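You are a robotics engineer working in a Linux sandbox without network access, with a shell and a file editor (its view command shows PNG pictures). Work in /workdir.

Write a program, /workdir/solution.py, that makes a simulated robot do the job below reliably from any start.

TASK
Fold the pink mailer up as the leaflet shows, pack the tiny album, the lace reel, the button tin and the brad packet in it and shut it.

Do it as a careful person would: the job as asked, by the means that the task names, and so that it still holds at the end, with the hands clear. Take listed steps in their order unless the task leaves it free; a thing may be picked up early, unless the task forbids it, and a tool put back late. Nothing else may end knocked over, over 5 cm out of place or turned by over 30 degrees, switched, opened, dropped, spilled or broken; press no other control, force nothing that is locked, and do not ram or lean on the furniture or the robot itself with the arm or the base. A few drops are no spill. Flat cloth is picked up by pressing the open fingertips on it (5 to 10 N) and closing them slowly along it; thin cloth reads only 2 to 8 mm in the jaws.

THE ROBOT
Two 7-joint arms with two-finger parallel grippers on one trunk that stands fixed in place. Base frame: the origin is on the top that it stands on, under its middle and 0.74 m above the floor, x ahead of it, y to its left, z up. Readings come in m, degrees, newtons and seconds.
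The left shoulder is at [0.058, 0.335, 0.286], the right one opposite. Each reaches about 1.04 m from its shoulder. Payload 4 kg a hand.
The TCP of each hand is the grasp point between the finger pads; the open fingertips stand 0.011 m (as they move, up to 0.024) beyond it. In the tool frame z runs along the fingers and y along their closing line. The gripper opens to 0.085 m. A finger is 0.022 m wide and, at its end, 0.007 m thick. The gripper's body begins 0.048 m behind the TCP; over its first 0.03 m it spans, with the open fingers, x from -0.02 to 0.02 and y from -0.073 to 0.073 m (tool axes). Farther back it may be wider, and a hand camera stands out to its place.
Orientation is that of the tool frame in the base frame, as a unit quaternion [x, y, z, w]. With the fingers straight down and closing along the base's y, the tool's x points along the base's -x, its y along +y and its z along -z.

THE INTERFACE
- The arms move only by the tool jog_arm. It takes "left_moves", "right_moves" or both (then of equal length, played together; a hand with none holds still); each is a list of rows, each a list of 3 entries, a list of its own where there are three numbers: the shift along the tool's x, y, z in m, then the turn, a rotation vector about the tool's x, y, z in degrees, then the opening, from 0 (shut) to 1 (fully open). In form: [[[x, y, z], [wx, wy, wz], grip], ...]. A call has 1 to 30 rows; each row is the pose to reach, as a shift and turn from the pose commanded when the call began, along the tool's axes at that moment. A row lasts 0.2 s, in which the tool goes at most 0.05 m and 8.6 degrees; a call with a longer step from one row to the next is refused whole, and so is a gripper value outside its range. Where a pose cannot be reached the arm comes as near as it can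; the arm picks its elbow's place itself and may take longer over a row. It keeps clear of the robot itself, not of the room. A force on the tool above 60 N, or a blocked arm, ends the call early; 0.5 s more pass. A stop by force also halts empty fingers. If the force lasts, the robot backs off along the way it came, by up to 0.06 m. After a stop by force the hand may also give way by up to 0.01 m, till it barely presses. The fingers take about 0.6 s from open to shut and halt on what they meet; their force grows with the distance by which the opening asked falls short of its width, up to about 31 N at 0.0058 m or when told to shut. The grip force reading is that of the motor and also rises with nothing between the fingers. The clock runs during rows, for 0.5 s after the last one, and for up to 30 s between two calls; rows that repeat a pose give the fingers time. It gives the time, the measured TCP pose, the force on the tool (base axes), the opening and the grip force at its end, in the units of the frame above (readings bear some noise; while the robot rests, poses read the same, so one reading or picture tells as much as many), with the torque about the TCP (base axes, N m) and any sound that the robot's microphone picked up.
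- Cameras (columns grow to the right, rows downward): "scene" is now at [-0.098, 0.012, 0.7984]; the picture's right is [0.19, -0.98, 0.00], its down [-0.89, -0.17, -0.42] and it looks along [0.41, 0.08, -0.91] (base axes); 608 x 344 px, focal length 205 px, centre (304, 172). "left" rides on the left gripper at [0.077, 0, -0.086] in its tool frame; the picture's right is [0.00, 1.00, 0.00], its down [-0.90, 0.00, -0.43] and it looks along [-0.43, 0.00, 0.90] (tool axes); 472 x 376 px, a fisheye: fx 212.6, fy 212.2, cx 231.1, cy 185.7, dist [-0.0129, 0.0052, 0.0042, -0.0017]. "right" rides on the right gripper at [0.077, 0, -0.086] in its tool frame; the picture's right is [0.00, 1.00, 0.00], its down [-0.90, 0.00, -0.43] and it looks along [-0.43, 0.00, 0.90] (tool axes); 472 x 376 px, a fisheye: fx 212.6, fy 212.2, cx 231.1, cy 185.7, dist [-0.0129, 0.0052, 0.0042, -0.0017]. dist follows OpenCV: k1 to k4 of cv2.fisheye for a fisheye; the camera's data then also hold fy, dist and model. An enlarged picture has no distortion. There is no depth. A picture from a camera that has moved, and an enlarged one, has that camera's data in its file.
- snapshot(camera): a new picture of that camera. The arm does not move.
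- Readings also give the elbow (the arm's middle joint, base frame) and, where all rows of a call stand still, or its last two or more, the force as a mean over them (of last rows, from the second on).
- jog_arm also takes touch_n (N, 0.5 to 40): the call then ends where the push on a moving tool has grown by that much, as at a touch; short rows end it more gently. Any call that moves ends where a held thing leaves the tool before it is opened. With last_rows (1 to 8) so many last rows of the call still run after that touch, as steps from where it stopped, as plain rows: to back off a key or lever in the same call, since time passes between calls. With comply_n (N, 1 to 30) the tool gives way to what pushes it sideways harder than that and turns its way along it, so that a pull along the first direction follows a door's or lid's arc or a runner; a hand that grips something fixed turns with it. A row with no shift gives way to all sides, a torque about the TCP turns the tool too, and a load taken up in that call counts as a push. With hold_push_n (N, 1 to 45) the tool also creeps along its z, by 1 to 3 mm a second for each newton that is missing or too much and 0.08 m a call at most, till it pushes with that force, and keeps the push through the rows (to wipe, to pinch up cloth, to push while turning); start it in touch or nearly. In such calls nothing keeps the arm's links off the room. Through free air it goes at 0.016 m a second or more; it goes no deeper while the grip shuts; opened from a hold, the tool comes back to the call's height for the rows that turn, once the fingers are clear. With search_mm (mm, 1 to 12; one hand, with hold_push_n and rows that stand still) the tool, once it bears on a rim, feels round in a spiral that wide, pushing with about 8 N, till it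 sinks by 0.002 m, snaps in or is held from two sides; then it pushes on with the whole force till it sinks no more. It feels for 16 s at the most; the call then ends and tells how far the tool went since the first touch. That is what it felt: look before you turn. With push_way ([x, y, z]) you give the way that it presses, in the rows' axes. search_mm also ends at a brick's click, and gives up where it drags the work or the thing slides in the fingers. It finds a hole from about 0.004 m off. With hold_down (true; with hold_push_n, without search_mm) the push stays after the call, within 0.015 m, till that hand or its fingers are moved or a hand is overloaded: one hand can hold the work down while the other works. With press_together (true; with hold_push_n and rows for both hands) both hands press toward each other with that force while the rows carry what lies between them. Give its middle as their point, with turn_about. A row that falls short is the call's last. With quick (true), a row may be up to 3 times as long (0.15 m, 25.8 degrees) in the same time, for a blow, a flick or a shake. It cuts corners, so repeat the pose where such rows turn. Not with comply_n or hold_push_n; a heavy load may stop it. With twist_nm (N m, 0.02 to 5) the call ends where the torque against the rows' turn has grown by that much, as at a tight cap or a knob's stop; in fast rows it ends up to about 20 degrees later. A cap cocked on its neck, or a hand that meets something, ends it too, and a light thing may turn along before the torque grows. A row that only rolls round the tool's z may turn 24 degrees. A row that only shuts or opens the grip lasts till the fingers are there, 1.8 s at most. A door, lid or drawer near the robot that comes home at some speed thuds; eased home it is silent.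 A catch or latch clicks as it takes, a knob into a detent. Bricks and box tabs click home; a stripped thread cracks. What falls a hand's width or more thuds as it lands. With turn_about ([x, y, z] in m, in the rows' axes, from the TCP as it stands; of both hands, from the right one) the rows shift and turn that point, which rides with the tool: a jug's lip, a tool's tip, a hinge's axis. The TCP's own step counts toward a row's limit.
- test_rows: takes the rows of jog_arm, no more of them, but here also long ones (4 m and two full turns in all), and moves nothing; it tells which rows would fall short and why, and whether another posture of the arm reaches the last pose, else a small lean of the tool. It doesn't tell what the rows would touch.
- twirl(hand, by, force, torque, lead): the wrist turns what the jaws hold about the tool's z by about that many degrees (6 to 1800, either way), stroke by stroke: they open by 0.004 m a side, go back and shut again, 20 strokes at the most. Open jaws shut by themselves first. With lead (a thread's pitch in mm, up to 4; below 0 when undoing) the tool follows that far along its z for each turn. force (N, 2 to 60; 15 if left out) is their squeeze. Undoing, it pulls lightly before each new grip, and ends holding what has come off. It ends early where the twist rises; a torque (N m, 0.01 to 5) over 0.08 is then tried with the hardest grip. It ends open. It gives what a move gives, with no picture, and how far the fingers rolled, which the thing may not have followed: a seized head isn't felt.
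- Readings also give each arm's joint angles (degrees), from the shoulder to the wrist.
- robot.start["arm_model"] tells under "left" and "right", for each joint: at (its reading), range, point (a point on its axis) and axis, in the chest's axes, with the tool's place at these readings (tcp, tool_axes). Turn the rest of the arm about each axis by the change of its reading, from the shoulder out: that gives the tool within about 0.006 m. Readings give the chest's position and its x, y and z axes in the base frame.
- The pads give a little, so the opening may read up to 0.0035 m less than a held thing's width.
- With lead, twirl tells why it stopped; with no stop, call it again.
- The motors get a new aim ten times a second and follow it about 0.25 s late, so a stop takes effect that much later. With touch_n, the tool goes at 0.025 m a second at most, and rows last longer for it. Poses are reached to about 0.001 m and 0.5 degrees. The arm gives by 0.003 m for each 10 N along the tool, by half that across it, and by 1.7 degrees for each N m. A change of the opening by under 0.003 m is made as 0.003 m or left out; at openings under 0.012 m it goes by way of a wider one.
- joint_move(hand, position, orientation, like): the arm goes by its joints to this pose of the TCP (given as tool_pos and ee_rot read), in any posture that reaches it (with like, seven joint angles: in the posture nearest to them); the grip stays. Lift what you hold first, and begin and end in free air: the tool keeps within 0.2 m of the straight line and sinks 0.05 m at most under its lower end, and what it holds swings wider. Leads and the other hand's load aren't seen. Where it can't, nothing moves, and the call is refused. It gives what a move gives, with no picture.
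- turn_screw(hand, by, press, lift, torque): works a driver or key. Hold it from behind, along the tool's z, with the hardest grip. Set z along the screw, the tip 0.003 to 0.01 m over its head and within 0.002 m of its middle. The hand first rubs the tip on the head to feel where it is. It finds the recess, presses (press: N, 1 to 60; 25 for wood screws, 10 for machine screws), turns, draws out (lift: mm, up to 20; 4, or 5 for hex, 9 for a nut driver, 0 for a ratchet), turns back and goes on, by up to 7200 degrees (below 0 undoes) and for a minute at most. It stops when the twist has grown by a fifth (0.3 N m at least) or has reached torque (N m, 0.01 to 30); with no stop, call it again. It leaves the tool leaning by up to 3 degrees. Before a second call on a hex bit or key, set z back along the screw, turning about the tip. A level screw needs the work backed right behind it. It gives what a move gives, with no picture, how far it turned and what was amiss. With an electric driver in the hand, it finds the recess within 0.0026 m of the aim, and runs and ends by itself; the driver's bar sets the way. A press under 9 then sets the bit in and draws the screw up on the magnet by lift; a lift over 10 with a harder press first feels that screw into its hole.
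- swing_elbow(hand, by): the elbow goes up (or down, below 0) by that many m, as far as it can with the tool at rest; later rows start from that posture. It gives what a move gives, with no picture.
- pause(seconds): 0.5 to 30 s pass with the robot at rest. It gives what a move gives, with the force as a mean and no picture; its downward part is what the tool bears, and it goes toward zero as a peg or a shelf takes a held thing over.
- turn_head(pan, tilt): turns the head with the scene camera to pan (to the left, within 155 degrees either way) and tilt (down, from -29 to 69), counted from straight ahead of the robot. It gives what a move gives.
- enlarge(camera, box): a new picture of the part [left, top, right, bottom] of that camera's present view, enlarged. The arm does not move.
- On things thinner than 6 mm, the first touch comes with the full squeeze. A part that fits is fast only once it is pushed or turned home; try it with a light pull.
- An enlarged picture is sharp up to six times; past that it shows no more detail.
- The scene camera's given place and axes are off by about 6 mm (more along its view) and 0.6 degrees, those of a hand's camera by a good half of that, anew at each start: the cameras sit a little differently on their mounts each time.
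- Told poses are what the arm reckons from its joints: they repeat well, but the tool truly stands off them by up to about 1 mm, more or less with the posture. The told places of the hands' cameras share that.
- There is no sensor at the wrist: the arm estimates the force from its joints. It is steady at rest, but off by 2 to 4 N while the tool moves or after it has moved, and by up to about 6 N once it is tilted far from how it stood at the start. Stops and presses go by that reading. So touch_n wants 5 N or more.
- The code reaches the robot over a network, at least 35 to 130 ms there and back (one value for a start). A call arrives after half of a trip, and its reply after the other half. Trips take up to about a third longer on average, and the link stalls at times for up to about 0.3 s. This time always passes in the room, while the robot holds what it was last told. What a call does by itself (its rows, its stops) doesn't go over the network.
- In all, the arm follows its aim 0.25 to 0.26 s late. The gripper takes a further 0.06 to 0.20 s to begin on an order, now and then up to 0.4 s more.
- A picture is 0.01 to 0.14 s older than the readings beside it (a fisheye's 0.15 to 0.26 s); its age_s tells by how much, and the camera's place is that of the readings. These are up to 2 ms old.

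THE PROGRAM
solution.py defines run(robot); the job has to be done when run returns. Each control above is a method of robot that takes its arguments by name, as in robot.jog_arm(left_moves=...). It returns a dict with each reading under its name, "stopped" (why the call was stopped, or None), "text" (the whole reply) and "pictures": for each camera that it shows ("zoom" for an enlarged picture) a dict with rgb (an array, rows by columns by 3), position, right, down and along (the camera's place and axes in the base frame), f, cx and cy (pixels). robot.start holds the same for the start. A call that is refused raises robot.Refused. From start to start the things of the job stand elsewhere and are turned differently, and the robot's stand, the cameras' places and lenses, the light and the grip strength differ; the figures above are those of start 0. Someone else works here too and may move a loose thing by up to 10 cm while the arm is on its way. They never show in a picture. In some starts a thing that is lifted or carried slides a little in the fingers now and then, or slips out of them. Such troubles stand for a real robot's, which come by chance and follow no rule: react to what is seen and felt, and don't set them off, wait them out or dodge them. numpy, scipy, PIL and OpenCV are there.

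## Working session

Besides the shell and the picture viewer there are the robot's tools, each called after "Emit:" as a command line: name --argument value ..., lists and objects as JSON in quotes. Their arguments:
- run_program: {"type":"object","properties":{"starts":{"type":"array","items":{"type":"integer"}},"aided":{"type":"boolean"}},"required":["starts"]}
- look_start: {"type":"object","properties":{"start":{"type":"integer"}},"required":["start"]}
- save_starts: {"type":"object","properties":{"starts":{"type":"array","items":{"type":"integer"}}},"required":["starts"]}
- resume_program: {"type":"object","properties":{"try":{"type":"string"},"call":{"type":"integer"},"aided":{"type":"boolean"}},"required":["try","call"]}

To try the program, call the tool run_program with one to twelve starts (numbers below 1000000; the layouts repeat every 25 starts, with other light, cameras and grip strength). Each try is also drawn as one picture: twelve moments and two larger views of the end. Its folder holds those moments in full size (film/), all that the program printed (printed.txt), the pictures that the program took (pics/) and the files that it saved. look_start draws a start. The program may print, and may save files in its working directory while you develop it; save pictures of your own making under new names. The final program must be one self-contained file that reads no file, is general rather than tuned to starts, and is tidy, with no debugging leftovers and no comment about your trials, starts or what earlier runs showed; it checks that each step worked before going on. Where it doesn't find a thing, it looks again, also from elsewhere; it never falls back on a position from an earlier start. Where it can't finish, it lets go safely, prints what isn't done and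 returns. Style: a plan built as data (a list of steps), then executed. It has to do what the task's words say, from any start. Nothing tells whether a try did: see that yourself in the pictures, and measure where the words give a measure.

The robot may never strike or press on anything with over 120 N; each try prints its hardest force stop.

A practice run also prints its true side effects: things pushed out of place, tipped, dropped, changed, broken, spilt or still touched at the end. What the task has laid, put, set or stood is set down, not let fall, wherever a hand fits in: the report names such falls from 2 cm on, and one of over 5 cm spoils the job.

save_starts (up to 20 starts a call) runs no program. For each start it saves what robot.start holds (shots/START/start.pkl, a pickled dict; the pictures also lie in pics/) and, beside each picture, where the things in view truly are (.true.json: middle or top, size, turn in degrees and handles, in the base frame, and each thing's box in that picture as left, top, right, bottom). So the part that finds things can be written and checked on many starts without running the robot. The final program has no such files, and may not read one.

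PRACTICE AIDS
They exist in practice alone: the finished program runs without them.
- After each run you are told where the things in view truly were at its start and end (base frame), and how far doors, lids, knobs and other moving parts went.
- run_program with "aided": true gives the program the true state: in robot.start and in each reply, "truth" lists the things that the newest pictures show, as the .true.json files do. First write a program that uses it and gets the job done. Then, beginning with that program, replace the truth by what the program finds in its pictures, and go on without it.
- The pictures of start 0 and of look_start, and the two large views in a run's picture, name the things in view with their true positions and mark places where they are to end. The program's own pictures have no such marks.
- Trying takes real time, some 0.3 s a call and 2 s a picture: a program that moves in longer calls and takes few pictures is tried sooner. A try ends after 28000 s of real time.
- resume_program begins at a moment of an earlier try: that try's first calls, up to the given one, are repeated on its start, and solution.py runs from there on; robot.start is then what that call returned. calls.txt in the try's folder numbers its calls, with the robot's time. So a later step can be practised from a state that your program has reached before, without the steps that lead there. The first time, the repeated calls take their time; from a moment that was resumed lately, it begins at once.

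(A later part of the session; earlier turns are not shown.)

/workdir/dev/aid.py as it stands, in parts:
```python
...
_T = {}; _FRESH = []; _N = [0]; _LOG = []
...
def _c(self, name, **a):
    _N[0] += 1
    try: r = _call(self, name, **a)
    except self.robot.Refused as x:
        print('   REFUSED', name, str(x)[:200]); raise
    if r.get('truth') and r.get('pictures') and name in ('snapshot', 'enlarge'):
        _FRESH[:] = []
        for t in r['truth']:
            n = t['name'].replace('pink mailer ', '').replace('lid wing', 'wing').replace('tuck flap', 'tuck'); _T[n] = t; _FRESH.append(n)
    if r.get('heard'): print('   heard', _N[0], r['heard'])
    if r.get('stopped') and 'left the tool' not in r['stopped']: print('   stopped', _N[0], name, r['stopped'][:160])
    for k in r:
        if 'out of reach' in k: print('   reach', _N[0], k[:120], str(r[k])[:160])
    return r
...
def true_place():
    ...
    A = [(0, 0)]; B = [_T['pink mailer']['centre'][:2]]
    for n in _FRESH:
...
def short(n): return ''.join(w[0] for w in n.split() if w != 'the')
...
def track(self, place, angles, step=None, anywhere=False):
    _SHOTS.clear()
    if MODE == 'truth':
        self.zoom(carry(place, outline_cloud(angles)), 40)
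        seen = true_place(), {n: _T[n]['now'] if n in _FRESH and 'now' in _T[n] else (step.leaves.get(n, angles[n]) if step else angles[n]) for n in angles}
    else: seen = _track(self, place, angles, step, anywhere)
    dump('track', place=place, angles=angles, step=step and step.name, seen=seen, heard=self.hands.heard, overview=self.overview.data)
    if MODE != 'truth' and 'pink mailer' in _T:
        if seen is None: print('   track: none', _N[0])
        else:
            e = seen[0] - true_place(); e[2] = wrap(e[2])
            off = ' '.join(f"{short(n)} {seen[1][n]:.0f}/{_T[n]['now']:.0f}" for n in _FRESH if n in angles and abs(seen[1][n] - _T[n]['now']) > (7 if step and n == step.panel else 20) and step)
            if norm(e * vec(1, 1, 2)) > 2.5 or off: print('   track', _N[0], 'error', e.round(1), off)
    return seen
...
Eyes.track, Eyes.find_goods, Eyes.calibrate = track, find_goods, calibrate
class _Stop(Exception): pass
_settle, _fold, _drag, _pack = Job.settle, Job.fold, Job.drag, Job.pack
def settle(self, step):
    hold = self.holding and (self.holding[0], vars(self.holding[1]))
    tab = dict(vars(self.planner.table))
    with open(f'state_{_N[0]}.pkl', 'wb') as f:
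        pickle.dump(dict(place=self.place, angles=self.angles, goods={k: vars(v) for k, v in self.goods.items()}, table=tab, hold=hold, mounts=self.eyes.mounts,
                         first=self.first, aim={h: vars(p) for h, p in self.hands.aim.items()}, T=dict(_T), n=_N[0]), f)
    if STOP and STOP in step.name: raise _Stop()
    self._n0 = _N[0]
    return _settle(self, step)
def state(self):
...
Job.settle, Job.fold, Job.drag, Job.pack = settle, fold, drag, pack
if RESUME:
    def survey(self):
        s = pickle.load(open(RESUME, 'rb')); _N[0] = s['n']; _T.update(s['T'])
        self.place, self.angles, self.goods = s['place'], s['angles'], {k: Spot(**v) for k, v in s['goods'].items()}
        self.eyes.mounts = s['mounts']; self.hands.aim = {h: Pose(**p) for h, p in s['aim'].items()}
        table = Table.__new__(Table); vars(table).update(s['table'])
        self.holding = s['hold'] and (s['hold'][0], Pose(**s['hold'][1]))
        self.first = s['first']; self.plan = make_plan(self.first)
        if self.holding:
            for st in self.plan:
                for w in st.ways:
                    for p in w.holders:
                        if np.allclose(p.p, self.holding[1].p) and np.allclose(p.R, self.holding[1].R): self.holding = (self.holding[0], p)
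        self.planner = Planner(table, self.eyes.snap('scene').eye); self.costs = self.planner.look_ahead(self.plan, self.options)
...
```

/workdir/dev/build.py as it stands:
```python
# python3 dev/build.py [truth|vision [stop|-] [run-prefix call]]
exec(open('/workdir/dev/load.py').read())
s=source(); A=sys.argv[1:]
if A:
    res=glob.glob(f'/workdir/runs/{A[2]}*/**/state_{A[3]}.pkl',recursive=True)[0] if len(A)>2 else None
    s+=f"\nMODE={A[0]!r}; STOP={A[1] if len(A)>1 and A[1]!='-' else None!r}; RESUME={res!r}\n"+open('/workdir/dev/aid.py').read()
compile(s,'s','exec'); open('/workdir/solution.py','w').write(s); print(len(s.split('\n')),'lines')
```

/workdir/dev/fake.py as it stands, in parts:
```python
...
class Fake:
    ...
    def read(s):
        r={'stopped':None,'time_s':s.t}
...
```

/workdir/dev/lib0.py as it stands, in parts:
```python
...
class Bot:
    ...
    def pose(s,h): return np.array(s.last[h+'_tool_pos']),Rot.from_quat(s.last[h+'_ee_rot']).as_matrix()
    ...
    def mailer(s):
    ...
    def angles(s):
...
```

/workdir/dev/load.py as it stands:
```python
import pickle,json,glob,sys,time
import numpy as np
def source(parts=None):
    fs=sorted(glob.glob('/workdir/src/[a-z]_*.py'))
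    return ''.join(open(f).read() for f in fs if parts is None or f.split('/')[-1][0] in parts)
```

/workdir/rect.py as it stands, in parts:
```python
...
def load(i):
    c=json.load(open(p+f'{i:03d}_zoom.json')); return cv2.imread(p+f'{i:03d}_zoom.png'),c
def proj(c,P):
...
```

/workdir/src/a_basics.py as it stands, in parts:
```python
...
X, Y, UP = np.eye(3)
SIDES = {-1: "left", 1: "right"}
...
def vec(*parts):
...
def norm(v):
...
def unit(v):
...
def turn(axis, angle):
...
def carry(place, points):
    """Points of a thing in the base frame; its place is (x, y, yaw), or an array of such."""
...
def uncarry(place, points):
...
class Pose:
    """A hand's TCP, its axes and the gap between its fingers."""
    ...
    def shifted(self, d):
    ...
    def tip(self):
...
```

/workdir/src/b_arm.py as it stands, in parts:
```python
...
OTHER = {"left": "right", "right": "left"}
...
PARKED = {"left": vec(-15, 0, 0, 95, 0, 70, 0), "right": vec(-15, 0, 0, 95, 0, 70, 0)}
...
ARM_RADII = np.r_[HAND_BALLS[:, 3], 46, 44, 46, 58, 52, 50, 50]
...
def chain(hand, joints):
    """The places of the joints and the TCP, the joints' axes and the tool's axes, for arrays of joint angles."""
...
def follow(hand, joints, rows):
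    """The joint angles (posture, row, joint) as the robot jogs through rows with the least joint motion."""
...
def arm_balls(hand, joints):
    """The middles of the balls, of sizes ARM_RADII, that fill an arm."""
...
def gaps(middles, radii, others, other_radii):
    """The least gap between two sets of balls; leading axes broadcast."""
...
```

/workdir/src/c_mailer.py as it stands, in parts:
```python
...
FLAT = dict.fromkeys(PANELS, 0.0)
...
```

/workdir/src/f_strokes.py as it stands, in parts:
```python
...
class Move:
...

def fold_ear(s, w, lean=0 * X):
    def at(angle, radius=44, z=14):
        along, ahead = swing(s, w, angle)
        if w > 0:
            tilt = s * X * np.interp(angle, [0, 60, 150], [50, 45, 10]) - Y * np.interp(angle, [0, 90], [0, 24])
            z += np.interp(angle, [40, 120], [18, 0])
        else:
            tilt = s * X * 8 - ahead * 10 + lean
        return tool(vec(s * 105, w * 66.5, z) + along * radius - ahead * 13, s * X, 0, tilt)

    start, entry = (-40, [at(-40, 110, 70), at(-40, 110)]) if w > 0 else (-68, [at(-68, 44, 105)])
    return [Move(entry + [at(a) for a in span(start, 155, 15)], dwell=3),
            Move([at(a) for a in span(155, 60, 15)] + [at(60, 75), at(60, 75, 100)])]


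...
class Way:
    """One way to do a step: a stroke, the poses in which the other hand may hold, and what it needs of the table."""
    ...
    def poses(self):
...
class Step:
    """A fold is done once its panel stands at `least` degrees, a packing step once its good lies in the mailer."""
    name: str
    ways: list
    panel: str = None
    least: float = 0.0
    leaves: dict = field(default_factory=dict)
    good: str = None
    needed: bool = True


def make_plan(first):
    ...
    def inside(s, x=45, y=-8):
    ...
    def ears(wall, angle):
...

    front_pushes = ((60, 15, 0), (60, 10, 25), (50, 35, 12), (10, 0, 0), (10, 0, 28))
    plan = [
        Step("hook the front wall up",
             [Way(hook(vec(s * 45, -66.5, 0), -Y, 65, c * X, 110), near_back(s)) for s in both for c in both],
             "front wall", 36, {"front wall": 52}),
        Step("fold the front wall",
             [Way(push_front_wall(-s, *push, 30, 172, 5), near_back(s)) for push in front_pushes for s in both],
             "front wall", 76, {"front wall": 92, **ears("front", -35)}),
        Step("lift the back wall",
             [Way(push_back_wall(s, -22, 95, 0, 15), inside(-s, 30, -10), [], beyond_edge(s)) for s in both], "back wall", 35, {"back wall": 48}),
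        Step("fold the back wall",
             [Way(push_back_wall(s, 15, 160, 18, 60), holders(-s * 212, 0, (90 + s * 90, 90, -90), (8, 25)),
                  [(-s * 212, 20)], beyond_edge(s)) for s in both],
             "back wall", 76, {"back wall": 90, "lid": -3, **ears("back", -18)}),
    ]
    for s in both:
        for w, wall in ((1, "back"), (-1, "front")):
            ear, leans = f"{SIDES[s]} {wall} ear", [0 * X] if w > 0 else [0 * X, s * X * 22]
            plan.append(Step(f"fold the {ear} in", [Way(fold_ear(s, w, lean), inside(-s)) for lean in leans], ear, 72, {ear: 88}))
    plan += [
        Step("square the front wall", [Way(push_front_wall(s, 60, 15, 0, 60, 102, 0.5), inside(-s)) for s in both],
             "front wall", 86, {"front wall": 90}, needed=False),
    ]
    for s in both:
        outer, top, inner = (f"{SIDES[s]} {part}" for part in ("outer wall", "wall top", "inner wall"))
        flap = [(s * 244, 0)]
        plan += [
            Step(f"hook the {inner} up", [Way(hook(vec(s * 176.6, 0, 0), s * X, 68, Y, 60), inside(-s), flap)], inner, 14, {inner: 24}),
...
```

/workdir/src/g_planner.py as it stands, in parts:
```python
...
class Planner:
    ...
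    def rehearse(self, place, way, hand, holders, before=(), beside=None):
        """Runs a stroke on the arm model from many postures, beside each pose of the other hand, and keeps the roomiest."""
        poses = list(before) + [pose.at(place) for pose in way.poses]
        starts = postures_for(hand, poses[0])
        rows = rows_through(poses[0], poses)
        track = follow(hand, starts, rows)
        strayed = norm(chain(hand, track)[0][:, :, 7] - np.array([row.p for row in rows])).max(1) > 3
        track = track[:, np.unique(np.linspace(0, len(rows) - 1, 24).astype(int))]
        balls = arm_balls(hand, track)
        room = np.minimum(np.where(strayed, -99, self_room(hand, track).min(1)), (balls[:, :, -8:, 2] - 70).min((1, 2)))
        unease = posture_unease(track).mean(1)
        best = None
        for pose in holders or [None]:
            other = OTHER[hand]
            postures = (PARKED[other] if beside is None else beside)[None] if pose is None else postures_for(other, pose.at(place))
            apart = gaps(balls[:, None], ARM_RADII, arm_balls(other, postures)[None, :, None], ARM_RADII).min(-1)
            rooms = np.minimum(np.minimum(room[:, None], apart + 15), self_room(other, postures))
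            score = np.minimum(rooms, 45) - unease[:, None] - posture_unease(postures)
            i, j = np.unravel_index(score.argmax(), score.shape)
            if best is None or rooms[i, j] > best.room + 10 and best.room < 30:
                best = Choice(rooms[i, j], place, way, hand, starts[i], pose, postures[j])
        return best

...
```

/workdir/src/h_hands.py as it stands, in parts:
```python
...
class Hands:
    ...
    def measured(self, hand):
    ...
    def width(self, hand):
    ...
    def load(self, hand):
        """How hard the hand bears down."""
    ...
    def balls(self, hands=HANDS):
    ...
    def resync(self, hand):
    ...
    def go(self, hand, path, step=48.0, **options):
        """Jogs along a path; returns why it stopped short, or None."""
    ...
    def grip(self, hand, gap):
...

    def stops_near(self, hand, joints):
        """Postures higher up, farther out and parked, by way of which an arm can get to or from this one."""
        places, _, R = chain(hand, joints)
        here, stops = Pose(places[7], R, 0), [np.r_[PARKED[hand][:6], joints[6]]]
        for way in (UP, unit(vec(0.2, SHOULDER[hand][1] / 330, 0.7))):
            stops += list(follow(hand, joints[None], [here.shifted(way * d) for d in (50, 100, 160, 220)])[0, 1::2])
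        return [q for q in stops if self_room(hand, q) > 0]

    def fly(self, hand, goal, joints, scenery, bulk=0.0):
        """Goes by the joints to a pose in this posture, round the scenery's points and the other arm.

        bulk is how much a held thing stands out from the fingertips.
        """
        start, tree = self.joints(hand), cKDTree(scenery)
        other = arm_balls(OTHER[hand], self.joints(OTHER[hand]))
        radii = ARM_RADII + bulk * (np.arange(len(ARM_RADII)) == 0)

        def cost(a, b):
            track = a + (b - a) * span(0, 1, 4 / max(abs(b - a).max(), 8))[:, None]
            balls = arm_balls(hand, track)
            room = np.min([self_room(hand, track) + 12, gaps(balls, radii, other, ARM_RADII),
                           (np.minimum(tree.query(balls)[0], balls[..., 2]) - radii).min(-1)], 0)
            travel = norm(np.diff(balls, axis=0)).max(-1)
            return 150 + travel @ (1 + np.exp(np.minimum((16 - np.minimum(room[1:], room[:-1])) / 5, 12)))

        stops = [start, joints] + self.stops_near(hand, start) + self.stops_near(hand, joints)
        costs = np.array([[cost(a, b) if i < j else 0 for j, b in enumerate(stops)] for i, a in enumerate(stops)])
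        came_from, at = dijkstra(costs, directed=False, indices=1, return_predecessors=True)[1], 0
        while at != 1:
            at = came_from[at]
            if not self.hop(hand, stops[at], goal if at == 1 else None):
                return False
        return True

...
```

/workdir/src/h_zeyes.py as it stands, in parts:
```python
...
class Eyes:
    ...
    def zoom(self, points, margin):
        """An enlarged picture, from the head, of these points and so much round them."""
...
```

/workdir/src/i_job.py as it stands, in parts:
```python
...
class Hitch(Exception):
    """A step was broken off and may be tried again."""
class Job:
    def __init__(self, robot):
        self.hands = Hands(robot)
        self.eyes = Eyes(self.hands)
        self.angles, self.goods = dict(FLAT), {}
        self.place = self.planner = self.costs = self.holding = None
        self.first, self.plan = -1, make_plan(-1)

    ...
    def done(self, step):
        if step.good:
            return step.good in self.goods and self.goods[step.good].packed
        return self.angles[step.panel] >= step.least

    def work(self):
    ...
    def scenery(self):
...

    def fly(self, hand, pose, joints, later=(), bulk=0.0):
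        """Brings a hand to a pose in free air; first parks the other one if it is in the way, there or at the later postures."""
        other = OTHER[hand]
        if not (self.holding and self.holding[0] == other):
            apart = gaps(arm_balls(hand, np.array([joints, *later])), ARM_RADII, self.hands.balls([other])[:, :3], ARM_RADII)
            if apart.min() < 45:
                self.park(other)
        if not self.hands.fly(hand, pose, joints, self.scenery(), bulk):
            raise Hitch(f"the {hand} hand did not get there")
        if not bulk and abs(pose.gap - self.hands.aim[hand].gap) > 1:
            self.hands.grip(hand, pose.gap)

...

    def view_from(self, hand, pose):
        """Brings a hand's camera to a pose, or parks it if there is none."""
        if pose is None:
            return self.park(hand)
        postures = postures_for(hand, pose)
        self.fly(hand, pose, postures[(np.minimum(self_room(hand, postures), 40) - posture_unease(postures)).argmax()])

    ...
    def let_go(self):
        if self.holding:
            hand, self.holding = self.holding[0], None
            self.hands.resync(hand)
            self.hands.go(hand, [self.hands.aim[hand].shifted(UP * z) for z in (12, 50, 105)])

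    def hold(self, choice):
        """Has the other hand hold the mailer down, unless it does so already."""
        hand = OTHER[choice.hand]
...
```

View /workdir/runs/075_start20/film.png

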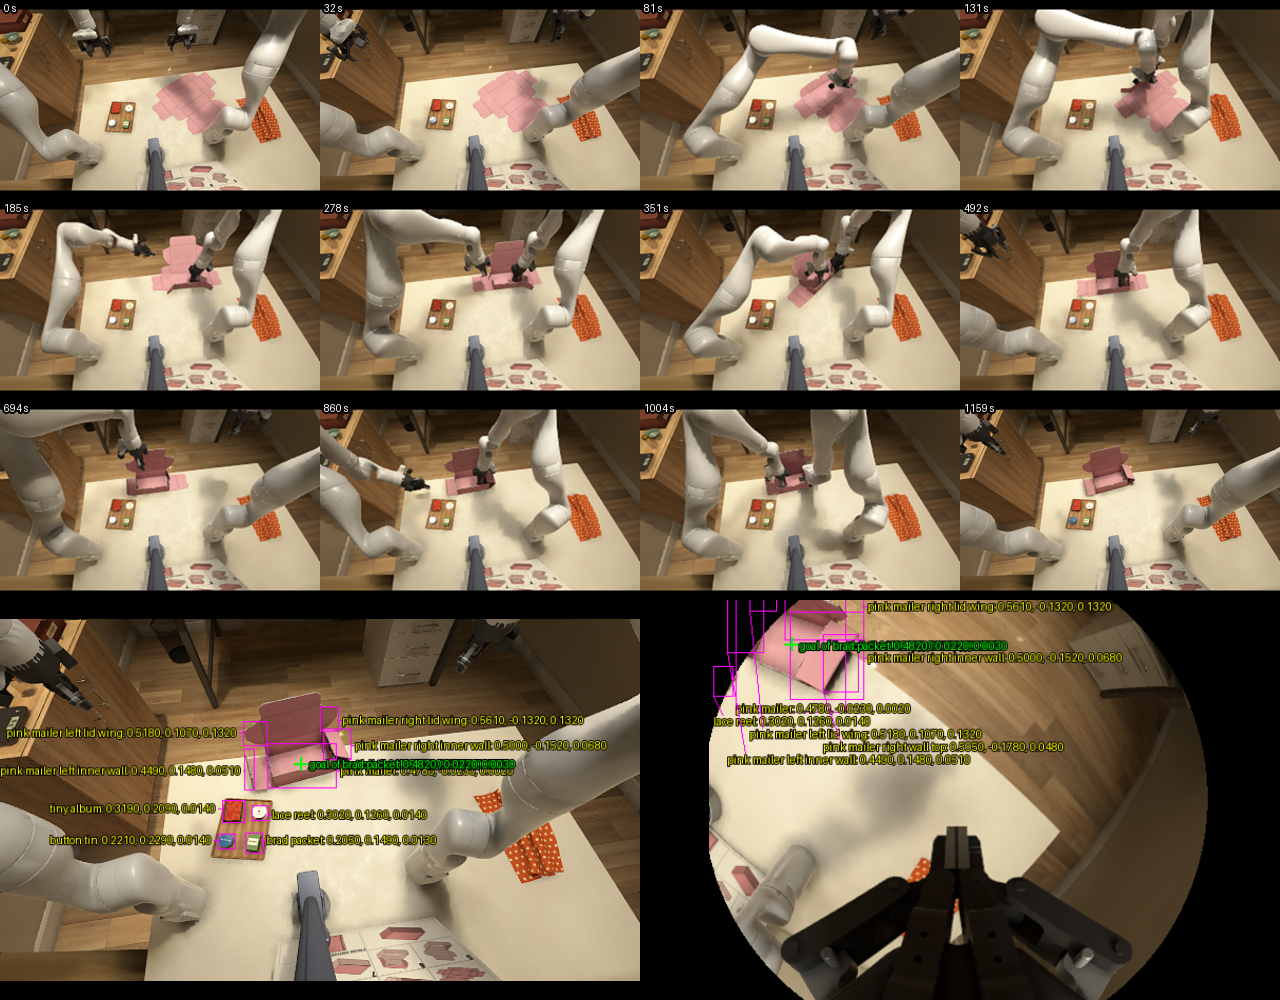

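```bash
cd /workdir; cat dev/e16.py; cat dev/e17.py; tail -30 runs/068*/solution.py | head -5; cat runs/068*/printed.txt | cut -c1-200 | head -70
```

```text
def ear(F,s,w,a,r=44,z=14):
    H=vec(s*105,w*66.5,0)
    e=s*X*cos(a)-w*Y*sin(a); n=-s*X*sin(a)-w*Y*cos(a)
    lean=s*X*np.interp(a,[0,60,150],[50,45,10])-Y*np.interp(a,[0,90],[0,24]) if w>0 else s*X*8-n*10
    return F(tool(H+r*e-13*n+UP*(z+(np.interp(a,[40,120],[18,0]) if w>0 else 0)),s*X,0,lean))
def ears(d,s,hand):
    h=d.h; F=d.see(); d.view=((s*90,0,50),45)
    for w,a0 in ((1,-35),(-1,-65)):
        P=lambda a,**k: ear(F,s,w,a,**k)
        if w>0: h.travel(hand,P(a0,r=110),110)
        else: h.go(hand,[P(-10,r=90,z=100),P(a0,z=100),P(a0)])
        h.go(hand,[P(a) for a in span(a0,155,15)]); rep(d,155,hand)
        h.wait(3)
        h.go(hand,[P(a) for a in span(155,60,15)]+[P(60,r=75)]); rep(d,'free',hand)
        h.go(hand,[P(60,r=75,z=100)])
def hook(d,s,hand):
    h=d.h; F=d.see(); out=s*X; d.view=((s*130,0,50),50)
    hk=lambda a,r,z=0,l=8: F(tool(arc(vec(s*176.6,0,0),out,a,r)+UP*z,Y,40,out*l,out))
    h.travel(hand,hk(0,80,20),100)
    h.go(hand,[hk(0,75,5),hk(0,74,-.3)],step=20)
    h.go(hand,[hk(0,57,-.3)]*2+[hk(a,57) for a in span(5,60,5)],step=5); rep(d,'hooked',hand)
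    h.go(hand,[hk(55,80,0,15),hk(40,100,0,15)]); rep(d,'free',hand)
def side(d,s,hand,y0=-18,ly=12):
    h=d.h; F=d.see(); out=s*X; d.view=((s*110,0,50),45); cam=Y
    def P(c,lean,gap=0,back=1,ly=ly):
        p=tool(c,cam,gap,out*lean-Y*ly,-out)
        return F(p.shifted(p.R[:,1]*np.sign(p.R[:,1]@out)*9*back))
    lift=lambda a,r: P(arc(vec(s*108.4,y0,0),out,a,r),np.interp(a,[30,100],[45,22]),ly=np.interp(a,[20,70],[0,ly]))
    def roll(a,gap,r=45):
        c=vec(s*105,y0,70)+r*dirn(s,a)+3*dirn(s,a-90)
        return P(c,np.interp(a,[90,180,230],[25,5,0]),gap,np.clip(2*cos(a-90),0,1))
    h.travel(hand,lift(8.3,112).shifted(F.R@out*45),60)
    h.go(hand,[lift(a,112) for a in span(8.3,40,6)],step=20); rep(d,40,hand)
    h.go(hand,[lift(a,112) for a in span(40,105,8)],step=25); rep(d,'up',hand)
    for a,g in ((140,0),(155,10),(160,35),(165,62),(185,62),(200,60),(215,54),(228,46)):
        if h.go(hand,[roll(a,g)],step=10): rep(d,a,hand); break
        if a in (228,): rep(d,(a,round(h.width(hand))),hand)
    sq=lambda g,z,x=110.5,y=y0,l=ly: F(tool(vec(s*x,y,z),cam,g,-Y*l,out))
    h.go(hand,[sq(36,31),sq(28,28),sq(20,26),sq(14,25,112),sq(14,25,112)]); rep(d,'sq',hand)
    pr=lambda g,z: F(tool(vec(s*105,5,z),Y,g,-Y*36))
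    h.go(hand,[pr(14,28)]); d.J()
    h.go(hand,[pr(12,28)]*2+[pr(12,12)]+[pr(8.5,12)]*3); rep(d,(12,round(h.width(hand),1)),hand)
    for z in range(2,-14,-3):
        h.go(hand,[pr(8.5,z)]*2); rep(d,(z,round(h.width(hand),1)),hand)
        if 'heard' in h.now or h.force(hand)[2]>52: break
    h.go(hand,[pr(40,25)]*3); rep(d,'open',hand)
    h.go(hand,[pr(40,100)]); rep(d,'up',hand)
def run(robot):
    d=Dbg(robot,dict(left=0,right=0)); h=d.h; F=d.see()
    h.let_up('right'); h.travel('right',F(tool((200,-20,130),X,0,X*15)),110)
    g=lambda z,gap: tool((-105,-15,z),Y,gap,-Y*12)
    h.go('left',[F(g(100,40)),F(g(35,40))]+[F(g(35,0))]*4)
    G=Frame(425,-15,-90); h.go('left',[G(g(36,0))],step=25); h.go('left',[G(g(36,40))]*3+[G(g(100,40))]); F=d.see(); print(F.c,F.yaw)
    h.travel('left',F(tool((-45,-8,4),-X,0,-X*10)),120); h.press('left',30)
    ears(d,1,'right')
    hand='right'; P=lambda x,y,z,l=15: F(tool((x,y,z),X,0,X*l))
    h.go(hand,[P(150,-105,100),P(80,-105,100),P(80,-105,45),P(80,-76,45)],step=25); rep(d,'push',hand)
    h.go(hand,[P(80,-105,45),P(80,-105,100)]); rep(d,'free',hand)
    h.go(hand,[P(200,-60,120),P(220,150,160,40),P(80,150,160,40),P(80,75,160,40)]); rep(d,'push',hand)
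    h.go(hand,[P(80,150,160,40)]); rep(d,'free',hand)
    h.go(hand,[P(220,150,160,40),P(260,0,100)])
    hook(d,1,'right'); side(d,1,'right')
def run(robot):
    d=Dbg(robot,dict(left=0,right=14)); h=d.h; F=d.see(); s=1; hand='right'; d.view=((s*110,0,50),35)
    pr=lambda g,z: F(tool(vec(s*105,5,z),Y,g,-Y*36))
    h.go(hand,[pr(8,28)]*4); rep(d,(28,round(h.width(hand),1),h.now['right_gripper_force']),hand)
    h.go(hand,[pr(8,12)],step=4)
    for z in range(8,-14,-3):
        h.go(hand,[pr(8,z)]*2); heard='heard' in h.now; rep(d,(z,round(h.width(hand),1)),hand)
        if heard or h.force(hand)[2]>52: break
    h.go(hand,[pr(30,25)]*3); rep(d,'open',hand)
    h.go(hand,[pr(30,100)]); rep(d,'up',hand)
    h.let_up('left'); h.go('left',[F(tool((-45,-8,120),-X,0,-X*10)),F(tool((-200,-8,150),-X,0,-X*10))]); d.zoom((0,0,60),70)
_call=Hands.call
def _c(self,name,**a):
    r=_call(self,name,**a)
    for k in r:
        if 'sound' in k or 'heard' in k or 'micro' in k: print('   SOUND',k,r[k])
(28, 10.9, 12.3) bw=86 fw=91 liw=90 low=90 lwt=89 rbe=90 rfe=90 riw=124 row=90 rwt=54 F [-3 -3 -2] err [-1 -3  0] [429, -14, 2] -90.0
(8, 9.5) bw=88 fw=91 liw=90 low=90 lwt=89 rbe=90 rfe=90 riw=110 row=90 rwt=70 F [ 0 -3 23] err [ 0  0 10] [429, -14, 2] -90.0
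   SOUND heard click, click
(5, 9.5) bw=89 fw=91 liw=90 low=90 lwt=89 rbe=90 rfe=90 riw=100 row=90 rwt=81 F [ 0 -3 27] err [ 0  0 11] [429, -14, 2] -90.0
open bw=89 fw=91 liw=90 low=90 lwt=89 rbe=90 rfe=90 riw=100 row=90 rwt=80 F [-3  1 -1] err [0 0 0] [429, -14, 2] -90.0
up bw=89 fw=91 liw=90 low=90 lwt=89 rfe=90 riw=100 rlw=87 row=90 rwt=80 F [-2  1 -1] err [ 0 -1  0] [429, -14, 2] -90.0
```

```bash
cd /workdir; sed -n 180,232p runs/075*/calls.txt | awk '{printf "%s %s %s; ", $1,$2,$4}'; ls runs/075*/pics | head -5;  ls runs/075*/pics | wc -l; cat sheet.py
```

```text
180 458.4 joint_move; 181 459.6 jog_arm; 182 460.9 jog_arm; 183 462.1 jog_arm; 184 466.2 jog_arm; 185 468.2 jog_arm; 186 468.4 enlarge; 187 471.0 jog_arm; 188 474.4 joint_move; 189 476.4 joint_move; 190 477.7 jog_arm; 191 477.9 enlarge; 192 480.2 jog_arm; 193 483.0 jog_arm; 194 485.2 jog_arm; 195 485.4 enlarge; 196 487.6 joint_move; 197 488.7 jog_arm; 198 488.8 enlarge; 199 490.5 jog_arm; 200 492.0 jog_arm; 201 492.1 enlarge; 202 498.6 joint_move; 203 499.8 jog_arm; 204 501.1 jog_arm; 205 505.1 jog_arm; 206 508.6 jog_arm; 207 510.4 jog_arm; 208 512.2 jog_arm; 209 513.2 jog_arm; 210 514.4 pause; 211 522.0 jog_arm; 212 524.1 jog_arm; 213 526.4 jog_arm; 214 529.0 jog_arm; 215 531.4 jog_arm; 216 534.0 jog_arm; 217 536.4 jog_arm; 218 538.3 jog_arm; 219 539.3 jog_arm; 220 540.4 jog_arm; 221 541.5 jog_arm; 222 543.4 jog_arm; 223 544.2 jog_arm; 224 549.9 joint_move; 225 550.0 enlarge; 226 551.8 jog_arm; 227 553.7 joint_move; 228 553.9 enlarge; 229 555.3 jog_arm; 230 556.8 jog_arm; 231 557.0 enlarge; 232 565.0 joint_move; 000_left.json
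000_left.png
000_right.json
000_right.png
000_scene.json
158
import sys,glob,cv2,numpy as np,os
run=sorted(glob.glob('runs/*'))[-1] if sys.argv[1]=='-' else glob.glob('runs/'+sys.argv[1]+'*')[0]
pat=sys.argv[2] if len(sys.argv)>2 else '*'
fs=[f for p in pat.split(',') for f in glob.glob(f'{run}/pics/{p}.png') if not os.path.basename(f).startswith('000')]
fs=sorted(set(fs))
if len(sys.argv)>3: fs=eval('fs['+sys.argv[3]+']')
cols=int(sys.argv[4]) if len(sys.argv)>4 else 3
sc=float(sys.argv[5]) if len(sys.argv)>5 else 1
ims=[(255*(cv2.imread(f)/255.)**float(os.environ.get("G",1))).astype("u1") for f in fs]
H=max(i.shape[0] for i in ims);W=max(i.shape[1] for i in ims)
o=np.zeros((H*((len(ims)+cols-1)//cols),W*min(cols,len(ims)),3),'u1')
for k,(i,f) in enumerate(zip(ims,fs)):
    cv2.putText(i,os.path.basename(f)[:-4],(3,15),0,.5,(0,255,255),1)
    o[k//cols*H:k//cols*H+i.shape[0],k%cols*W:k%cols*W+i.shape[1]]=i
cv2.imwrite('pics/s.png',cv2.resize(o,None,fx=sc,fy=sc,interpolation=cv2.INTER_AREA));print(run,len(fs))
```

```bash
cd /workdir; python3 - <<'EOF'
p='dev/aid.py'; s=open(p).read()
s=s.replace("        print('   REFUSED', name","        _N[0] -= 1; print('   REFUSED', name")
s=s.replace("if RESUME:\n",'''_play = Job.play
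def play(self, hand, moves):
    if not (VERB and any(v in self._step for v in VERB.split(',')) and len(moves) > 1): return _play(self, hand, moves)
    h = self.hands
    for i, m in enumerate(moves):
        k = 99 if m.until else CHUNK
        for j in range(0, len(m.poses), k):
            part = m.poses[j:j + k]
            try: _play(self, hand, [Move(part, m.step, m.dwell if j + k >= len(m.poses) else 0, m.until)])
            finally:
                F = turn(UP, self.place[2]).T @ h.now[hand + '_ft_force']; err = uncarry(self.place, h.measured(hand).tip) - part[-1].tip
                self.eyes.zoom(carry(self.place, part[-1].tip[None] * vec(.8, .8, .5)), 75); d = true_place() - self.place
                print(f'      {_N[0]} m{i}.{j} F', F.round().astype(int).tolist(), 'err', err.round().astype(int).tolist(), 'w %.0f' % h.width(hand), 'box', (turn(UP, self.place[2]).T @ d).round().astype(int).tolist(), ' '.join(f"{short(n)}={_T[n]['now']:.0f}" for n in self.angles if n in _FRESH and abs(_T[n].get('now', 0)) > 2.5))
Job.play = play
if RESUME:
''')
s=s.replace("    self._n0 = _N[0]\n","    self._n0 = _N[0]; self._step = step.name; _count[0] += 1\n    if STOP and STOP.isdigit() and _count[0] > int(STOP): raise _Stop()\n").replace("class _Stop","_count = [0]\nclass _Stop")
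s=s.replace("_N[0] = s['n']","_N[0] = CALL or s['n']")
open(p,'w').write(s)
p='dev/build.py'; s=open(p).read()
s=s.replace("RESUME={res!r}\\n","RESUME={res!r}; VERB={os.environ.get('V')!r}; CHUNK={os.environ.get('C',4)}; CALL={os.environ.get('N')}\\n").replace("s=source()","import os\ns=source()")
open(p,'w').write(s)
EOF
V=roll C=3 N=186 python3 dev/build.py truth 1 075 198
```

```text
1722 lines
```

Emit:
resume_program --try "075_start20" --call 186 --aided true

```text
start 20: the program ran to its end; ended at 488 s after 6 calls; force stops 0; side effects: none; picture: runs/076_start20/film.png
truly, at the start (base frame, m): pink mailer middle [0.36, -0.261, 0.002], turned 118.0 degrees; tiny album middle [0.319, 0.209, 0.014], turned -99.0 degrees; pink mailer inside top [0.357, -0.263, 0.003], turned 118.0 degrees; lace reel middle [0.302, 0.126, 0.014], turned -102.0 degrees; button tin middle [0.221, 0.229, 0.014], turned -110.0 degrees; brad packet middle [0.205, 0.149, 0.013], turned -106.0 degrees; pink mailer front wall middle [0.448, -0.214, 0.002], turned to 0.0 degrees (shut 90.0, open 0.0); pink mailer left front ear middle [0.51, -0.334, 0.002], turned to -0.0 degrees (shut 90.0, open 0.0); pink mailer right front ear middle [0.383, -0.096, 0.002], turned to -0.0 degrees (shut 90.0, open 0.0); pink mailer left outer wall middle [0.427, -0.385, 0.002], turned to 0.0 degrees (shut 90.0, open 0.0); pink mailer left wall top middle [0.443, -0.417, 0.002], turned to 0.0 degrees (shut 90.0, open 0.0); pink mailer right outer wall middle [0.294, -0.136, 0.002], turned to 0.0 degrees (shut 90.0, open 0.0); pink mailer left inner wall middle [0.46, -0.448, 0.002], turned to 0.0 degrees (shut 90.0, open 0.0); pink mailer back wall middle [0.273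, -0.307, 0.002], turned to -0.0 degrees (shut 90.0, open 0.0); pink mailer right wall top middle [0.277, -0.105, 0.002], turned to 0.0 degrees (shut 90.0, open 0.0); wooden goods platter middle [0.262, 0.18, 0.005], turned -102.0 degrees
truly, at the end (base frame, m): pink mailer middle [0.438, -0.261, 0.008], turned -94.0 degrees; tiny album middle [0.319, 0.209, 0.014], turned -99.0 degrees; pink mailer inside top [0.442, -0.261, 0.009], turned -94.0 degrees; lace reel middle [0.302, 0.126, 0.014], turned -102.0 degrees; button tin middle [0.221, 0.229, 0.014], turned -110.0 degrees; brad packet middle [0.205, 0.149, 0.013], turned -106.0 degrees; pink mailer front wall middle [0.372, -0.257, 0.047], turned to 86.1 degrees (shut 90.0, open 0.0); pink mailer right front ear middle [0.393, -0.374, 0.045], turned to 69.0 degrees (shut 90.0, open 0.0); pink mailer left front ear middle [0.407, -0.142, 0.045], turned to 65.6 degrees (shut 90.0, open 0.0); pink mailer right outer wall middle [0.428, -0.402, 0.008], turned to 0.0 degrees (shut 90.0, open 0.0); pink mailer left outer wall middle [0.447, -0.12, 0.008], turned to 0.0 degrees (shut 90.0, open 0.0); pink mailer back wall middle [0.536, -0.268, 0.002], turned to 5.4 degrees (shut 90.0, open 0.0); pink mailer right back ear middle [0.528, -0.374, 0.031], turned to 85.9 degrees (shut 90.0, open 0.0); pink mailer left back ear middle [0.542, -0.163, 0.032], turned to 89.4 degrees (shut 90.0, open 0.0); pink mailer right wall top middle [0.426, -0.438, 0.008], turned to 0.0 degrees (shut 90.0, open 0.0); pink mailer left wall top middle [0.449, -0.085, 0.008], turned to 0.7 degrees (shut 90.0, open 0.0)
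truly, parts that move: pink mailer front wall turns from 90 (shut) to 0 (open) degrees: 0 at the start, 0 to 160 on the way, 86.1 at the end; pink mailer left front ear turns from 90 (shut) to 0 (open) degrees: -0 at the start, -74.5 to 143.5 on the way, 65.6 at the end; pink mailer right front ear turns from 90 (shut) to 0 (open) degrees: -0 at the start, -74.5 to 142.8 on the way, 69 at the end; pink mailer left outer wall turns from 90 (shut) to 0 (open) degrees: 0 at the start, 0 to 1.9 on the way, 0 at the end; pink mailer left wall top turns from 90 (shut) to 0 (open) degrees: 0 at the start, 0 to 1.1 on the way, 0.7 at the end; pink mailer right outer wall turns from 90 (shut) to 0 (open) degrees: 0 at the start, -0.1 to 0.4 on the way, 0 at the end; pink mailer left inner wall turns from 90 (shut) to 0 (open) degrees: 0 at the start, 0 to 0.1 on the way, 0 at the end; pink mailer back wall turns from 90 (shut) to 0 (open) degrees: -0 at the start, -0.9 to 145.8 on the way, 5.4 at the end
#187 t=488 DRAG ('right', 1, 0) n5 to [452, -38, -90] miss [-14, -223, -4] fw=86 bw=5 lfe=66 rfe=69 rbe=86
roll the left side in: the mailer has been moved
stopped for the test
```

```bash
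cd /workdir; ls runs/075*/pics/*zoom.png | sed 's/.*\///;s/_zoom.png//' | tr '\n' ' '; cat > /tmp/d3.py <<'EOF'
exec(open('/workdir/dev/load.py').read()); exec(source())
def logs(run):
    f=open(glob.glob(f'/workdir/runs/{run}*/log.pkl')[0],'rb')
    while True:
        try: yield pickle.load(f)
        except EOFError: return
for r in logs('075'):
    for s in r['shots']:
        q=s['joints']; a,b=arm_balls('left',q['left']),arm_balls('right',q['right'])
        D=norm(a[:,None]-b[None])-ARM_RADII[:,None]-ARM_RADII; i,j=np.unravel_index(D.argmin(),D.shape)
        if D.min()<45: print(s['n'],r.get('step'),D.min().round(),i,j,q['left'].round(),q['right'].round())
EOF
python3 /tmp/d3.py
```

```text
008 011 015 018 021 026 030 039 045 048 058 076 081 095 100 104 107 114 117 120 128 132 136 145 151 158 163 166 172 177 182 188 194 200 204 208 211 219 223 226 234 239 243 246 250 276 279 282 290 295 301 305 308 311 331 339 342 349 356 359 377 384 387 403 410 413 431 439 442 574 62 None 3.0 2 5 [ 38.  54. -54.  75.  53.  59. 145.] [ 33.  26.  32. 115. -19.  45. -51.]
66 None -14.0 2 5 [ 41.  52. -53.  74.  54.  61. 144.] [  1.  31. -26. 114.  19.  40. -13.]
```

```bash
cd /workdir; python3 sheet.py 075 '095_zoom,104_zoom,114_zoom,128_zoom,145_zoom,188_zoom,211_zoom,234_zoom,239_zoom' : 3 0.8; grep -c . runs/075*/calls.txt; sed -n 44,56p runs/075*/calls.txt
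```

```text
runs/075_start20 9
514
44 105.5 s pause
45 108.2 s jog_arm
46 108.3 s enlarge
47 111.6 s jog_arm
48 113.2 s joint_move
49 114.6 s joint_move
50 123.8 s joint_move
51 126.1 s joint_move
52 127.5 s joint_move
53 128.7 s jog_arm
54 128.9 s enlarge
55 131.1 s jog_arm
56 134.8 s jog_arm
```

View /workdir/pics/s.png

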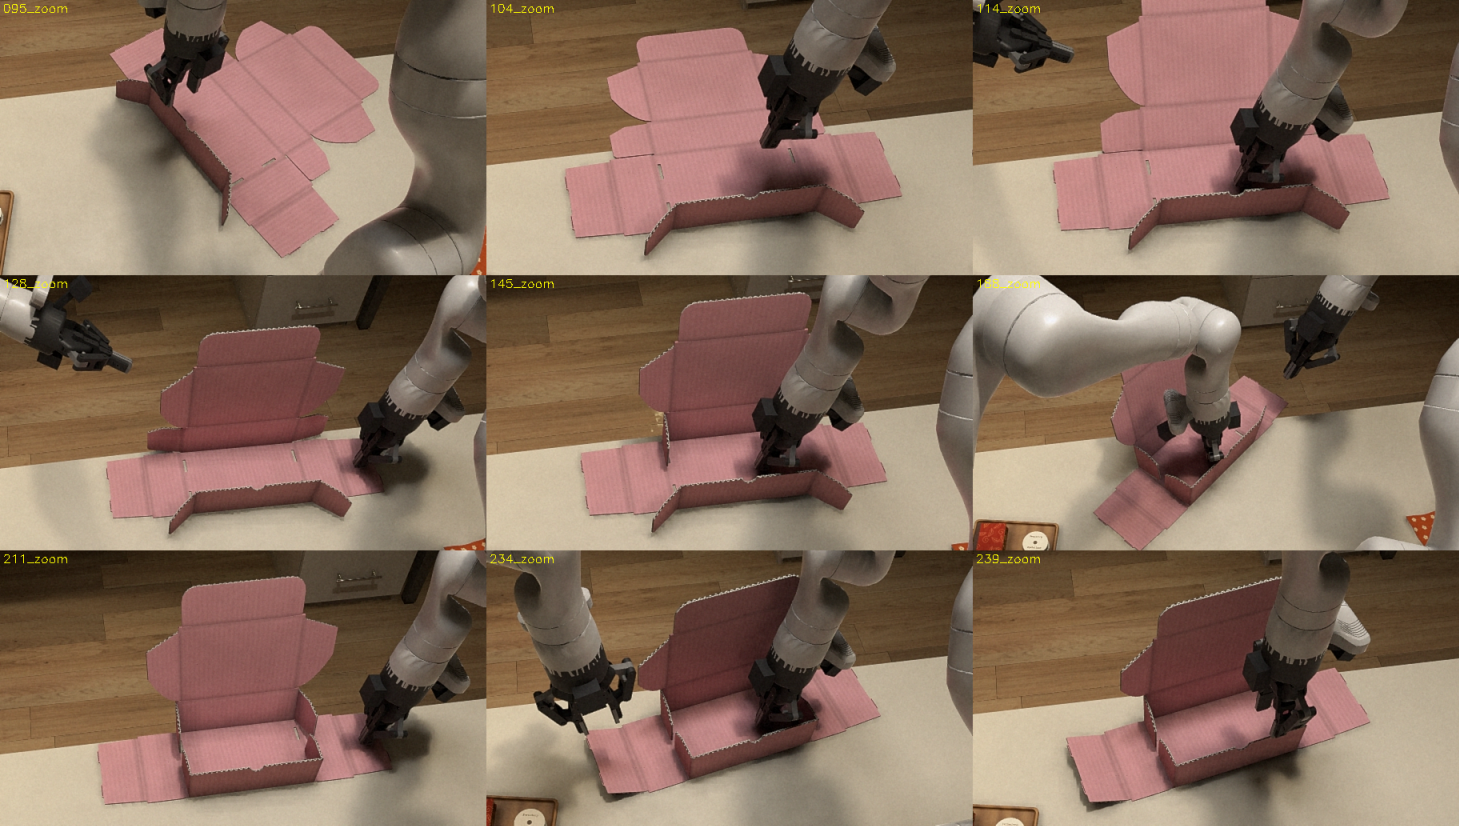

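```bash
cd /workdir; python3 - <<'EOF'
p='src/g_planner.py'; s=open(p).read()
s=s.replace("apart + 15)","apart)")
open(p,'w').write(s)
p='src/f_strokes.py'; s=open(p).read()
s=s.replace("def fold_ear(s, w, lean=0 * X):","def fold_ear(s, w):").replace("- ahead * 10 + lean","- ahead * 10")
s=s.replace('''            ear, leans = f"{SIDES[s]} {wall} ear", [0 * X] if w > 0 else [0 * X, s * X * 22]
            plan.append(Step(f"fold the {ear} in", [Way(fold_ear(s, w, lean), inside(-s)) for lean in leans], ear, 72, {ear: 88}))
''','''            ear = f"{SIDES[s]} {wall} ear"
            plan.append(Step(f"fold the {ear} in", [Way(fold_ear(s, w), inside(-s))], ear, 62, {ear: 88}))
''')
s=s.replace('''    """A fold is done once its panel stands at `least` degrees, a packing step once its good lies in the mailer."""''',
'''    """A fold is done once its panel stands at `least` degrees, from which it may then sag by `slack`.

    A packing step is done once its good lies in the mailer.
    """''')
s=s.replace("    good: str = None\n","    slack: float = 8.0\n    good: str = None\n")
s=s.replace('''**ears("front", -35)})''','''**ears("front", -40)}, 25)''').replace('''**ears("back", -18)})''','''**ears("back", -12)}, 25)''')
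s=s.replace('"front wall", 76,','"front wall", 82,').replace('"back wall", 76,','"back wall", 82,')
s=s.replace('"back wall", 35, {"back wall": 48}','"back wall", 28, {"back wall": 42}')
open(p,'w').write(s)
p='src/i_job.py'; s=open(p).read()
s=s.replace("self.angles, self.goods = dict(FLAT), {}","self.angles, self.goods, self.passed = dict(FLAT), {}, set()")
s=s.replace("        return self.angles[step.panel] >= step.least\n","""        if self.angles[step.panel] >= step.least - step.slack * (step.name in self.passed):
            self.passed.add(step.name)
            return True
        return False
""")
s=s.replace('''            hand, self.holding = self.holding[0], None
            self.hands.resync(hand)
            self.hands.go(hand, [self.hands.aim[hand].shifted(UP * z) for z in (12, 50, 105)])
''','''            hand, self.holding = self.holding[0], None
            self.hands.resync(hand)
            path = [self.hands.aim[hand].shifted(UP * z) for z in (12, 50, 105)]
            self.make_way(hand, follow(hand, self.hands.joints(hand)[None], path)[0])
            self.hands.go(hand, path)
''')
a=s.index('    def fly(self'); b=s.index('    def view_from')
s=s[:a]+'''    def make_way(self, hand, postures):
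        """Parks the other hand if it is near these postures, unless it holds the mailer."""
        other = OTHER[hand]
        if not (self.holding and self.holding[0] == other):
            if gaps(arm_balls(hand, np.array(postures)), ARM_RADII, self.hands.balls([other])[:, :3], ARM_RADII).min() < 40:
                self.park(other)

    def fly(self, hand, pose, joints, later=(), bulk=0.0):
        """Brings a hand to a pose in free air; the other one makes way for the flight and for the later postures."""
        self.make_way(hand, [*np.linspace(self.hands.joints(hand), joints, 8)[1:], *later])
        if not self.hands.fly(hand, pose, joints, self.scenery(), bulk):
            raise Hitch(f"the {hand} hand did not get there")
        if not bulk and abs(pose.gap - self.hands.aim[hand].gap) > 1:
            self.hands.grip(hand, pose.gap)

    def park(self, hand):
        joints = np.r_[PARKED[hand][:6], np.clip(self.hands.joints(hand)[6], -150, 150)]
        if abs(self.hands.joints(hand) - joints).max() > 8:
            places, _, R = chain(hand, joints)
            self.hands.fly(hand, Pose(places[7], R, 0), joints, self.scenery())

'''+s[b:]
open(p,'w').write(s)
p='src/h_hands.py'; s=open(p).read()
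s=s.replace('''        start, tree = self.joints(hand), cKDTree(scenery)
        other = arm_balls(OTHER[hand], self.joints(OTHER[hand]))
''','''        other = arm_balls(OTHER[hand], self.joints(OTHER[hand]))
        self.shy_from(hand, other)
        start, tree = self.joints(hand), cKDTree(scenery)
''')
s=s.replace('''    def stops_near(''','''    def shy_from(self, hand, other):
        """Draws away from the other arm's balls if they are too near for the robot to plan a move."""
        lines = arm_balls(hand, self.joints(hand))[:, None] - other
        apart = norm(lines) - ARM_RADII[:, None] - ARM_RADII
        if apart.min() < 18:
            away = unit(lines.reshape(-1, 3)[apart.argmin()] * vec(1, 1, 0))
            self.go(hand, [self.aim[hand].shifted(away * (30 - apart.min()) + UP * 10)])

    def stops_near(''')
open(p,'w').write(s)
p='dev/aid.py'; s=open(p).read()
s=s.replace("first=self.first,","first=self.first, passed=self.passed,").replace("        self.first = s['first'];","        self.passed = s.get('passed', set()); self.first = s['first'];")
s=s.replace("(step.leaves.get(n, angles[n]) if step else angles[n])","(step.leaves.get(n, angles[n]) if step and ('roll' not in step.name or 'click' in self.hands.heard) else angles[n])")
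open(p,'w').write(s)
EOF
V=roll C=3 python3 dev/build.py truth 'hook the right'
```

```text
1743 lines
```

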